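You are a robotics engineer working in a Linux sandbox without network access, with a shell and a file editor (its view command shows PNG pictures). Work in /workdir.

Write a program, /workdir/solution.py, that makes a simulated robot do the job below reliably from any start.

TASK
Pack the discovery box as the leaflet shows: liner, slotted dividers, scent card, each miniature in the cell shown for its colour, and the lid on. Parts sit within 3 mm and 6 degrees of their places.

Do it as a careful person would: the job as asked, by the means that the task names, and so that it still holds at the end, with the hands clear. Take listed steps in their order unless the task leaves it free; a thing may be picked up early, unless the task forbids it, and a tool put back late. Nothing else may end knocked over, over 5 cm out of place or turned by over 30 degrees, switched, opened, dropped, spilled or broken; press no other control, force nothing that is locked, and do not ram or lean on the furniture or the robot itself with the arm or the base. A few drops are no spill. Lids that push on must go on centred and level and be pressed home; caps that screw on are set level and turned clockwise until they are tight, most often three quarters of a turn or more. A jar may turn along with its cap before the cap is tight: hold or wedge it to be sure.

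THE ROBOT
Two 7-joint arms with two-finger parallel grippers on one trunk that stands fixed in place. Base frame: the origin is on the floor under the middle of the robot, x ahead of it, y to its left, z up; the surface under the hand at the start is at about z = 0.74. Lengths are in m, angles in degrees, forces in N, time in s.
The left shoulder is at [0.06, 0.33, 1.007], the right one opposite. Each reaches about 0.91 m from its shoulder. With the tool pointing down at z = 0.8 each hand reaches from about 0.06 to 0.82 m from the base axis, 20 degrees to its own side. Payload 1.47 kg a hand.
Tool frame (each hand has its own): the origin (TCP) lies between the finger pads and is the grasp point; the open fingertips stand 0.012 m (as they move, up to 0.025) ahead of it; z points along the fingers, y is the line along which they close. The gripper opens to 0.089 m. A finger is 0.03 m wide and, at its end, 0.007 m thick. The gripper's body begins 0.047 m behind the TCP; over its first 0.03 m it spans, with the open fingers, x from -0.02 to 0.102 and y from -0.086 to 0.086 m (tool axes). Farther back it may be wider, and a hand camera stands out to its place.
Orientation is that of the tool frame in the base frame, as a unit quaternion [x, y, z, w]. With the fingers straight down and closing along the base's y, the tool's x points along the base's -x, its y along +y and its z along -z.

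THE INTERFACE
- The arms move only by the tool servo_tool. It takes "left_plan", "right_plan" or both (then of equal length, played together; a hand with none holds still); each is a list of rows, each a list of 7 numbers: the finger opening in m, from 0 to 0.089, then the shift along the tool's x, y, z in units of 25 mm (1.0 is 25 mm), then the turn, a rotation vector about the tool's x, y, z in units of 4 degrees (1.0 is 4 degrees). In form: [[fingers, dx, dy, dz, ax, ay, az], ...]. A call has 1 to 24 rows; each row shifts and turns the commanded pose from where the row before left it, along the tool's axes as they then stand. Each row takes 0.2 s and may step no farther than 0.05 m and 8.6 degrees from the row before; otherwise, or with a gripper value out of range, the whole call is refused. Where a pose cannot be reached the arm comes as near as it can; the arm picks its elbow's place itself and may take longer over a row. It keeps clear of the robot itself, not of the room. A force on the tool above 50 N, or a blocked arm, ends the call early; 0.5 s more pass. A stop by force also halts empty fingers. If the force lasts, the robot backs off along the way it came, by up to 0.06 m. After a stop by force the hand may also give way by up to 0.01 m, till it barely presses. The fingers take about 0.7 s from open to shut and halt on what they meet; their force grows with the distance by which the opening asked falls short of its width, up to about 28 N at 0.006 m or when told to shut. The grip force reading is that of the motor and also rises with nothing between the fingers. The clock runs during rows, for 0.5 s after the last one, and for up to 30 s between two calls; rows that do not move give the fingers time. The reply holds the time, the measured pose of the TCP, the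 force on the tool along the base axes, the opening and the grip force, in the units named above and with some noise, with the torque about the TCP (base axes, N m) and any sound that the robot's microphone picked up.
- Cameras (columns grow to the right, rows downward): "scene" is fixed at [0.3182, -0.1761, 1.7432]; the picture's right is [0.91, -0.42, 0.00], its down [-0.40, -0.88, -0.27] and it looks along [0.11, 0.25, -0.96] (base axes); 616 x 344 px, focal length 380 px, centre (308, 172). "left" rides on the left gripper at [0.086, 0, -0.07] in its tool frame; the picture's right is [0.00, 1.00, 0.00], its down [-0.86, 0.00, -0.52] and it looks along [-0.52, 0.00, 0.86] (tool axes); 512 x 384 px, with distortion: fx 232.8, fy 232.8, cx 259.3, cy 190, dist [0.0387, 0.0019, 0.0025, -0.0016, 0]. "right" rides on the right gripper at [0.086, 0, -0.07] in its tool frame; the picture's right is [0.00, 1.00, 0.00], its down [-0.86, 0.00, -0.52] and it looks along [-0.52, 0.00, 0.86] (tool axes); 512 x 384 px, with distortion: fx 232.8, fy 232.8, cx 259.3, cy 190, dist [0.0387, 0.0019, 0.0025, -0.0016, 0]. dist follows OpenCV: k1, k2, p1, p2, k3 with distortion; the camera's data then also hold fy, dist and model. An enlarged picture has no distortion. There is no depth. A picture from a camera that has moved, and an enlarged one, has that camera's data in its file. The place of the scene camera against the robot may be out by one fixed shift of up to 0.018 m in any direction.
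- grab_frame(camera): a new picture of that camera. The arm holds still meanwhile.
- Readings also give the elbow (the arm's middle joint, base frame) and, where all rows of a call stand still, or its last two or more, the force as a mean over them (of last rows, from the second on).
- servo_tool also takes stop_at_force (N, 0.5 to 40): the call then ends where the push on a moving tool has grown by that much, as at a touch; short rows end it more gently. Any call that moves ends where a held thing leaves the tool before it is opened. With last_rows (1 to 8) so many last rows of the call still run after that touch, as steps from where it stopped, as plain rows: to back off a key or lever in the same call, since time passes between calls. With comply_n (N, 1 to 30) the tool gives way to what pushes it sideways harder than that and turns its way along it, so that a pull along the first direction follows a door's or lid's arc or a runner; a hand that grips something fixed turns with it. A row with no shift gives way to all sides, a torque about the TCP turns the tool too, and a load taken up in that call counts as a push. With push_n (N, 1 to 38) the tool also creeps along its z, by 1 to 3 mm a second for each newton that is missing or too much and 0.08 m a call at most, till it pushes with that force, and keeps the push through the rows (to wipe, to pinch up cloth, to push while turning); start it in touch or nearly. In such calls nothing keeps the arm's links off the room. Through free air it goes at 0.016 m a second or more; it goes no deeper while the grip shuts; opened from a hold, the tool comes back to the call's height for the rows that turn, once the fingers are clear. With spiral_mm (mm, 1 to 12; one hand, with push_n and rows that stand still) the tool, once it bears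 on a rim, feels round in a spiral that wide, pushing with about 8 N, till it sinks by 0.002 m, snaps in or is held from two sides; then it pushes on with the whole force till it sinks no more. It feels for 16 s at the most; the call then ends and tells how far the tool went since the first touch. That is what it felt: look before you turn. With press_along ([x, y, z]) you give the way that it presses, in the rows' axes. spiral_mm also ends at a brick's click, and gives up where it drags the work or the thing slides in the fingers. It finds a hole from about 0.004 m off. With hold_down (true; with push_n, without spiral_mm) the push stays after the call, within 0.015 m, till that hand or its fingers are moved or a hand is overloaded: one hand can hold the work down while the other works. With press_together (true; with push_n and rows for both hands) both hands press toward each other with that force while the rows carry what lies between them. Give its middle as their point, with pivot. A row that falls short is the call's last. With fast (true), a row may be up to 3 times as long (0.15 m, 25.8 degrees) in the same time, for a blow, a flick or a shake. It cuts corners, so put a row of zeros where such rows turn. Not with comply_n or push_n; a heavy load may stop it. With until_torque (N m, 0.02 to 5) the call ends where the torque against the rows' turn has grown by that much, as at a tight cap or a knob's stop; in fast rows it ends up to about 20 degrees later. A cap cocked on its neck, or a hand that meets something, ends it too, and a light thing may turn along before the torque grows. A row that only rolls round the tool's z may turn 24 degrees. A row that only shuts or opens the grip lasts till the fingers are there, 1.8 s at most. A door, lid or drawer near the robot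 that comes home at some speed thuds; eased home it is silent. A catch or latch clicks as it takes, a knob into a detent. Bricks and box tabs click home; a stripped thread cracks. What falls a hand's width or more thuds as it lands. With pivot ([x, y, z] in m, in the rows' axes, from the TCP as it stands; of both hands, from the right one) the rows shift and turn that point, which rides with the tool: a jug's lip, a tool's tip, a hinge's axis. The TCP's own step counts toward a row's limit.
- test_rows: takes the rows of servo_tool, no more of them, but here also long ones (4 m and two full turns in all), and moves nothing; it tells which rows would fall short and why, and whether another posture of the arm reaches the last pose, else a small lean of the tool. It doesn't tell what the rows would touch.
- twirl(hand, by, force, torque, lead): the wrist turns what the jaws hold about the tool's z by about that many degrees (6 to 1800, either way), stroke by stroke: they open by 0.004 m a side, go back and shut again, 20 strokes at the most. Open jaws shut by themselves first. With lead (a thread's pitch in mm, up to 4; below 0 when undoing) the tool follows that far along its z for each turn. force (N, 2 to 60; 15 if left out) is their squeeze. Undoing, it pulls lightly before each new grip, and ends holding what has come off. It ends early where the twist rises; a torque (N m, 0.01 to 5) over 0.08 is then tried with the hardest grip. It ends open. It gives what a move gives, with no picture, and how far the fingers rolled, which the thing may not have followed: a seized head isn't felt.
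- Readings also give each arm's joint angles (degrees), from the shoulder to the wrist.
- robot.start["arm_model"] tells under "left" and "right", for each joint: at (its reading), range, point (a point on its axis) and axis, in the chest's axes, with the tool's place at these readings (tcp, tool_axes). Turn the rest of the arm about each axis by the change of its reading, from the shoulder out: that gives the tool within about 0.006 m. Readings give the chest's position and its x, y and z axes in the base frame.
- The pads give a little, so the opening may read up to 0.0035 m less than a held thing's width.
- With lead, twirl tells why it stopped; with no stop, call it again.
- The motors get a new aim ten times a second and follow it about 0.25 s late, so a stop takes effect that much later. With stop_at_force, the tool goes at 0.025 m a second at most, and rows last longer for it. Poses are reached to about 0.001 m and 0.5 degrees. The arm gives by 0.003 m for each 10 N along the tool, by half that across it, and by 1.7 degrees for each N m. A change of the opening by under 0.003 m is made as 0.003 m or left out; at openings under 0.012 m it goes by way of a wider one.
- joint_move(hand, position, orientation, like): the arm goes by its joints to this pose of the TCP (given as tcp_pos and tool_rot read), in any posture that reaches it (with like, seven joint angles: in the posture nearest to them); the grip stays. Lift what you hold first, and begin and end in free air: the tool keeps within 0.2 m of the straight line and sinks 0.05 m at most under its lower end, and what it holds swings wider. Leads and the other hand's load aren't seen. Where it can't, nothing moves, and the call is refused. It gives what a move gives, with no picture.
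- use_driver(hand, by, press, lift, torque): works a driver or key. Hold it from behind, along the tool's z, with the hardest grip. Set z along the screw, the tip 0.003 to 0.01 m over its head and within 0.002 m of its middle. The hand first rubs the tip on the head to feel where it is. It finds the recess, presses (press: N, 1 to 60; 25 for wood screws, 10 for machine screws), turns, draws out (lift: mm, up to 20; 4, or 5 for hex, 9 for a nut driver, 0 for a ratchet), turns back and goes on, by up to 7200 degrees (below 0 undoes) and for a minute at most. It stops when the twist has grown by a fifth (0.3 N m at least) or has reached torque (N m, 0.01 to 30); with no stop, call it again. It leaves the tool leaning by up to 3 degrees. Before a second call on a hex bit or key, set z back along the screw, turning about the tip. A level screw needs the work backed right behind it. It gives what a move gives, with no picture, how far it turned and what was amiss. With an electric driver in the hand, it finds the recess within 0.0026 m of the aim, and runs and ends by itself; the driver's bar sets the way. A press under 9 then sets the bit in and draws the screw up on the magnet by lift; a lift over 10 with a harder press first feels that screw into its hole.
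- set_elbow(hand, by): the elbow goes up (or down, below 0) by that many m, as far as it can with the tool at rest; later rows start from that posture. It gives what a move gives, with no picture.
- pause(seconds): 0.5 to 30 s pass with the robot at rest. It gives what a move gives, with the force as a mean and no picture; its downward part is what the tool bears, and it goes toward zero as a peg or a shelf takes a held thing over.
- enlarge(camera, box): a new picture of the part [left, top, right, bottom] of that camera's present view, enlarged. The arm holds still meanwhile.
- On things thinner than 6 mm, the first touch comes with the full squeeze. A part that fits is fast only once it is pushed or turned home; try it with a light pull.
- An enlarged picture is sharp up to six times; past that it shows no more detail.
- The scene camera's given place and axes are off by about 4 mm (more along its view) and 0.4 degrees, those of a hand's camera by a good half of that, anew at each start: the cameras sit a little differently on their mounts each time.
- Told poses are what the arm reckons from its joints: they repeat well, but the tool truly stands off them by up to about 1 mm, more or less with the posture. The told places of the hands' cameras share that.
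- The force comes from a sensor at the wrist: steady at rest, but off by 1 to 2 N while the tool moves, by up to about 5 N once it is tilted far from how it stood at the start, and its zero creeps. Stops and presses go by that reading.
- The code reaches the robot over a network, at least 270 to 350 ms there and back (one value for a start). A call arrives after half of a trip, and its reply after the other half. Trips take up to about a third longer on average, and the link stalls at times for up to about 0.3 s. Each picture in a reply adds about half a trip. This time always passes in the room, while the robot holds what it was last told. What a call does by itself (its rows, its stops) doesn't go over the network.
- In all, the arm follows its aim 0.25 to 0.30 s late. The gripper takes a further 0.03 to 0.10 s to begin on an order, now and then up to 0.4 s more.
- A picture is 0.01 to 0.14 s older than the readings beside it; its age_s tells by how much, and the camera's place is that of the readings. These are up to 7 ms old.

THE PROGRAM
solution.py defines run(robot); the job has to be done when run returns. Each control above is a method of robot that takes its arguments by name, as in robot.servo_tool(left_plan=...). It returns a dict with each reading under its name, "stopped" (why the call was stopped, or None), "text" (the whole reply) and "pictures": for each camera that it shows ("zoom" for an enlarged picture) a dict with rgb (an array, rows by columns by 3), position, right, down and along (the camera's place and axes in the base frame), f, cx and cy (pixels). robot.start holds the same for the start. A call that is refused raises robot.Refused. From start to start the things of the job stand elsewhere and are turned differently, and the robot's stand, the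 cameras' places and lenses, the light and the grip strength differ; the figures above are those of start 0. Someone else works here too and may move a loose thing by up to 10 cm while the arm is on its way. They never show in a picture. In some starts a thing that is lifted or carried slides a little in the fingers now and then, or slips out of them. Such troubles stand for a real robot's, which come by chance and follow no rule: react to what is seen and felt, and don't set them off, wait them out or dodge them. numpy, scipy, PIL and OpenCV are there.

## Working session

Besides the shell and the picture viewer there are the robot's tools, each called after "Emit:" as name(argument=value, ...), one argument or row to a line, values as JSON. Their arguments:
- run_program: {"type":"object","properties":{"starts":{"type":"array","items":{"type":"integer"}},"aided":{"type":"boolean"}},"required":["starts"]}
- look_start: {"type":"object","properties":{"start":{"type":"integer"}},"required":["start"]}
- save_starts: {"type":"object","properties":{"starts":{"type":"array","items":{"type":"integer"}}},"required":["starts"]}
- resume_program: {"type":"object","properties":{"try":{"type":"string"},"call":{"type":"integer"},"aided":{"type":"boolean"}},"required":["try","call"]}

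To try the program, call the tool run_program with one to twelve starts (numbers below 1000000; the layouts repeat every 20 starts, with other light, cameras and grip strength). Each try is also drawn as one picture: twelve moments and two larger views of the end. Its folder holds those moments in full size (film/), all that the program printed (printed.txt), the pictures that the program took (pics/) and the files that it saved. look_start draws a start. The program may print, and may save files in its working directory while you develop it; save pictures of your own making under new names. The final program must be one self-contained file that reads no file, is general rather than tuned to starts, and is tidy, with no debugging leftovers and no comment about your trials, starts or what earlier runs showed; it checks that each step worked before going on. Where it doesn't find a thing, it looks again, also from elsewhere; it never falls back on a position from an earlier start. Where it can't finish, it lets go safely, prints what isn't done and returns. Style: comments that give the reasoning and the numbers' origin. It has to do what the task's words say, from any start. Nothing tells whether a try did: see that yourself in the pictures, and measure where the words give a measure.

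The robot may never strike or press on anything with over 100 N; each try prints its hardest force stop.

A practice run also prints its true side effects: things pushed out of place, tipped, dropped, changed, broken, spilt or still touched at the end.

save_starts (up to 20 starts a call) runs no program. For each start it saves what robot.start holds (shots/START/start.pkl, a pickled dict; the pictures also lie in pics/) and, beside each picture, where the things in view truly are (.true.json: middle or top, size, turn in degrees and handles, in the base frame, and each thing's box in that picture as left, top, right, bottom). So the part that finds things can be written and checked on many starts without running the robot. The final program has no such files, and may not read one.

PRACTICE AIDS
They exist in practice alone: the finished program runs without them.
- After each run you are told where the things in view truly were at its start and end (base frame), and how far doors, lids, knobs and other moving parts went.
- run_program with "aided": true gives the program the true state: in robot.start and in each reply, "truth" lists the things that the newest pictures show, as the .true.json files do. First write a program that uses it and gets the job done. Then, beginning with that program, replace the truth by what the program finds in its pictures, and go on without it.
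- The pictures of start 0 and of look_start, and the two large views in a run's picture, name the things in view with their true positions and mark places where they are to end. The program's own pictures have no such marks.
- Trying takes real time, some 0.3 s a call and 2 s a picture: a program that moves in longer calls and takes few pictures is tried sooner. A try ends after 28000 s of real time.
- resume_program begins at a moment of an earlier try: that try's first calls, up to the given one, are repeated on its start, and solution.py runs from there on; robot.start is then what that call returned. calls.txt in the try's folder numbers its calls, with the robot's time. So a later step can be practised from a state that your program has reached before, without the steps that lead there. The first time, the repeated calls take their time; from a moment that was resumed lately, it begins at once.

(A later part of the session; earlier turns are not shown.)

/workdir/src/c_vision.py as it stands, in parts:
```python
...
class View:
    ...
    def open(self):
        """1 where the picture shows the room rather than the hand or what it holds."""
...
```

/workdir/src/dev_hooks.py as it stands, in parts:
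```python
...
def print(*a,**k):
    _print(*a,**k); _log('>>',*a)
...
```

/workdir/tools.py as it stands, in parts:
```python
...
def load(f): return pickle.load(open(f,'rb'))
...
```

View /workdir/v/a.png

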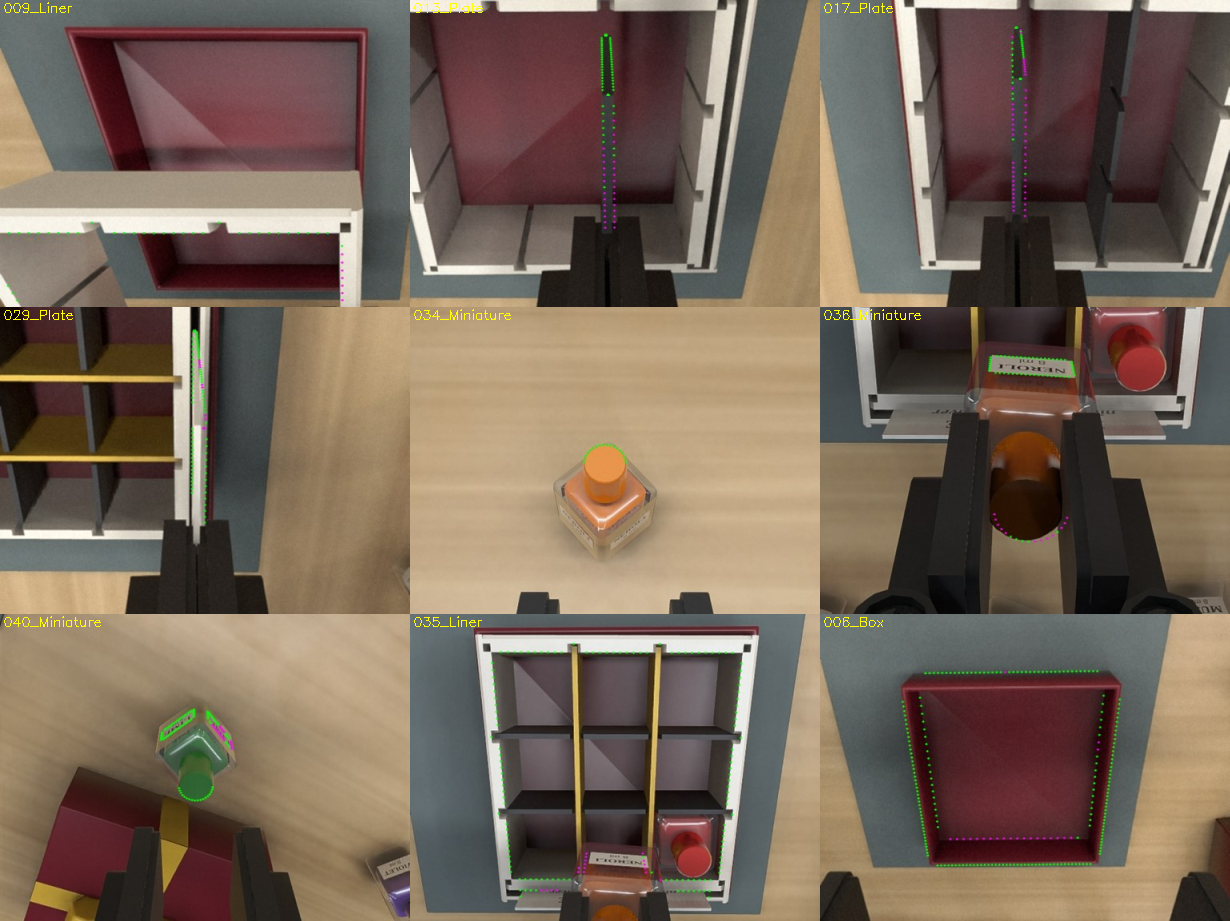

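```bash
cd /workdir && python3 - <<'EOF'
import pickle,numpy as np
s=pickle.load(open('shots/6/start.pkl','rb'))
for side in ('left','right'):
    m=s['arm_model'][side]
    for k,v in m.items(): print(side,k,np.round(v,3).tolist() if not isinstance(v,str) else v)
print([k for k in s])
print(s['text'][:1500])
EOF
ls runs/012_start106 runs/012_start106/film; cat exp1.py | head -60
```

```text
left at [33.54, -18.74, -24.35, 126.05, -8.04, 71.28, -167.09]
left range [[-175.0, 175.0], [-116.0, 118.0], [-175.0, 175.0], [-3.0, 181.0], [-175.0, 175.0], [-95.0, 178.0], [-175.0, 175.0]]
left point [[0.06, 0.33, 0.0], [0.06, 0.33, 0.0], [-0.018, 0.382, 0.278], [0.031, 0.375, 0.293], [0.374, 0.308, 0.256], [0.374, 0.308, 0.256], [0.448, 0.29, 0.159]]
left axis [[0.0, 0.0, -1.0], [0.552, 0.834, 0.0], [0.268, -0.178, -0.947], [0.178, 0.975, -0.132], [-0.923, 0.212, 0.321], [0.224, 0.975, -0.0], [-0.0, 0.0, 1.0]]
runs/012_start106:
calls.txt
film
film.png
fits
log.txt
pics
printed.txt
solution.py

runs/012_start106/film:
00_0s.png
01_28s.png
02_66s.png
03_91s.png
04_124s.png
05_165s.png
06_208s.png
07_262s.png
08_325s.png
09_382s.png
10_472s.png
11_565s.png

def run(robot):
    L,R=Arm(robot,'left'),Arm(robot,'right')
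    tr=truth_things(robot.start['truth'])
    R.move(tool_down((400,-400,1050),-90))
    liner=Thing('liner',Liner(),tr['grooved liner']); box=Thing('box',Box(),tr['discovery box'])
    views=[]
    for yaw in (87,177,267):
        L.move(L.looking_at(apply(liner.pose,(0,0,30)),230,yaw,25)); views.append(L.picture(liner.corners(8)))
    f=fit(views,liner.shape,liner.pose,(3,3,.3,.2,.2,2),mount_spread=(2.5,2.5,2.5,.25,.25,.25)); liner.pose=f.pose
    L.mount_error=inverse(views[0].told)@views[0].pose; print('mount',fmt6(L.mount_error))
    # grasp the -y wall
    grasp=tool_down((0,-51.5,40-11+finger_tip(6)),180)
    L.travel(raised(liner.pose@grasp,50),opening=20)
    v=L.picture(liner.corners(5)); liner.pose=fit([v],liner.shape,liner.pose,(1,1,.5,.3,.3,.5)).pose
    L.move(raised(liner.pose@grasp,14)); L.feel_to(liner.pose@grasp,4,2)
    L.grip(0); print('gap',L.gap,L.force); liner.ride_on(L); g0=liner.local
    L.move(raised(L.aim,60)); print('gap',L.gap,L.force,L.reading['left_torque'])
    pad=lambda A:A.pose@pose((0,0,19))
    v=L.picture(liner.corners(5)); liner.pose=fit([v],liner.shape,liner.pose,(1,.5,1,2,1,1),pad(L)).pose
    tgt=lambda:box.pose@upright(0,-2.9,3)
    L.travel(upright(-60,0,70)@tgt()@inverse(liner.local)@pose((0,0,0)))
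    print(L.joints)
    v=L.picture(np.vstack([liner.corners(5),box.corners(5)])); liner.pose=fit([v],liner.shape,liner.pose,(1,.5,1,1,1,1),pad(L)).pose
    v.solids+=liner.solids(); box.pose=fit([v],box.shape,box.pose,(2,2,1,1,1,1)).pose
    L.move(raised(tgt(),70)@inverse(liner.local)@pose((-40,0,0)))
    v=L.picture(np.vstack([liner.corners(5),box.corners(5)])); liner.pose=fit([v],liner.shape,liner.pose,(1,.5,1,1,1,1),pad(L)).pose
    v.solids+=liner.solids(); box.pose=fit([v],box.shape,box.pose,(1,1,.7,.5,.5,.5)).pose
    L.move(raised(tgt(),38)@inverse(liner.local))
    v=L.picture(np.vstack([liner.corners(5),box.corners(5)])); liner.pose=fit([v],liner.shape,liner.pose,(1,.5,1,1,1,1),pad(L)).pose
    v.solids+=liner.solids(); box.pose=fit([v],box.shape,box.pose,(.5,.5,.5,.3,.3,.3)).pose
    L.move(raised(tgt(),31)@inverse(liner.local)); print(fmt6(inverse(tgt())@liner.pose))
    if not L.feel_to(raised(tgt(),21)@inverse(liner.local),4,.8):
        L.feel_to(raised(tgt(),3)@inverse(liner.local),4,2)
        L.feel_to(raised(tgt(),-2)@inverse(liner.local),3,.7)
    print(fmt6(inverse(tgt())@liner.pose))
    liner.ride_on(None); L.grip(14); L.move(raised(L.aim,50))
    L.move(L.looking_at(apply(liner.pose,(0,0,30)),200,yaw_of(L.aim),25)); v=L.picture(box.corners(8))
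    liner.pose=fit([v],liner.shape,tgt(),(1,1,1,1,1,1)).pose
    v.solids+=liner.solids(); box.pose=fit([v],box.shape,box.pose,(1,1,.7,.5,.5,.5)).pose
    print('liner in box',fmt6(inverse(tgt())@liner.pose))
    rack=Thing('rack',Rack(),upright(454,338,740,-81))
    for nm,shape,loc in (('black divider 1',BLACK_DIVIDER,upright(0,16.5)),('black divider 2',BLACK_DIVIDER,upright(0,-16.5)),('yellow divider 1',YELLOW_DIVIDER,upright(16.5,0,0,90)),('yellow divider 2',YELLOW_DIVIDER,upright(-16.5,0,0,90)),('scent card',CARD,upright(0,55.85))):
        d=Thing(nm,shape,tr[nm]); print(nm)
        grasp=tool_down((0,0,shape.height-10+finger_tip(2)),180)
        L.travel(raised(d.pose@grasp,55)@pose((-25,0,0)),opening=12)
        v=L.picture(d.corners(5)); v.solids+=rack.solids(); d.pose=fit([v],shape,d.pose,(1.5,1.5,.3,1,.2,1),d.pose@upright(z=shape.height)).pose
        top=apply(d.pose,(0,0,shape.height)); G=upright(*(top-shape.height*Z),yaw_of(d.pose))
        L.move(raised(G@grasp,14)); L.feel_to(G@grasp,4,2); L.grip(0); d.pose=G; d.ride_on(L); print('gap',L.gap,L.force)
        L.feel_to(raised(L.aim,20),8,4); L.move(raised(L.aim,50))
        near=lambda:np.array([c for c in d.corners(6) if apply(inverse(L.pose),c)[0]>0]+[apply(L.pose,(12,0,20))])
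        v=L.picture(near()); d.pose=fit([v],shape,d.pose,(1,.5,.5,1,1,.5),pad(L)).pose
        if nm[-1]!='2':
            L.travel(tool_down((500,150,920),180)); R.move(R.looking_at(apply(d.pose,(0,0,20)),300,90,75,-40))
            v=R.picture(d.corners(8)); v.solids+=L.solids(); fit([v],shape,d.pose,(2,.5,2,.3,1,.5),pad(L)); cv2.imwrite(f'side_{nm[0]}.png',v.rgb[:,:,::-1])
            R.move(tool_down((400,-400,1050),90))
        opts=[loc,loc@upright(yaw=180)]; loc=min(opts,key=lambda o:abs(L.roll(liner.pose@o@inverse(d.local))))
        at=lambda h:liner.pose@raised(loc,h)@inverse(d.local)
        L.travel(at(50))
        v=L.picture(liner.corners(3)); v.solids+=d.solids(); liner.pose=fit([v],liner.shape,liner.pose,(1,1,.5,.3,.3,.5)).poseTraceback (most recent call last):
  File "<stdin>", line 5, in <module>
    return _wrapfunc(a, 'round', decimals=decimals, out=out)
    return _wrapit(obj, method, *args, **kwds)
    result = getattr(arr, method)(*args, **kwds)
numpy._core._exceptions._UFuncOutputCastingError: Cannot cast ufunc 'multiply' output from dtype('float64') to dtype('bool') with casting rule 'same_kind'
```

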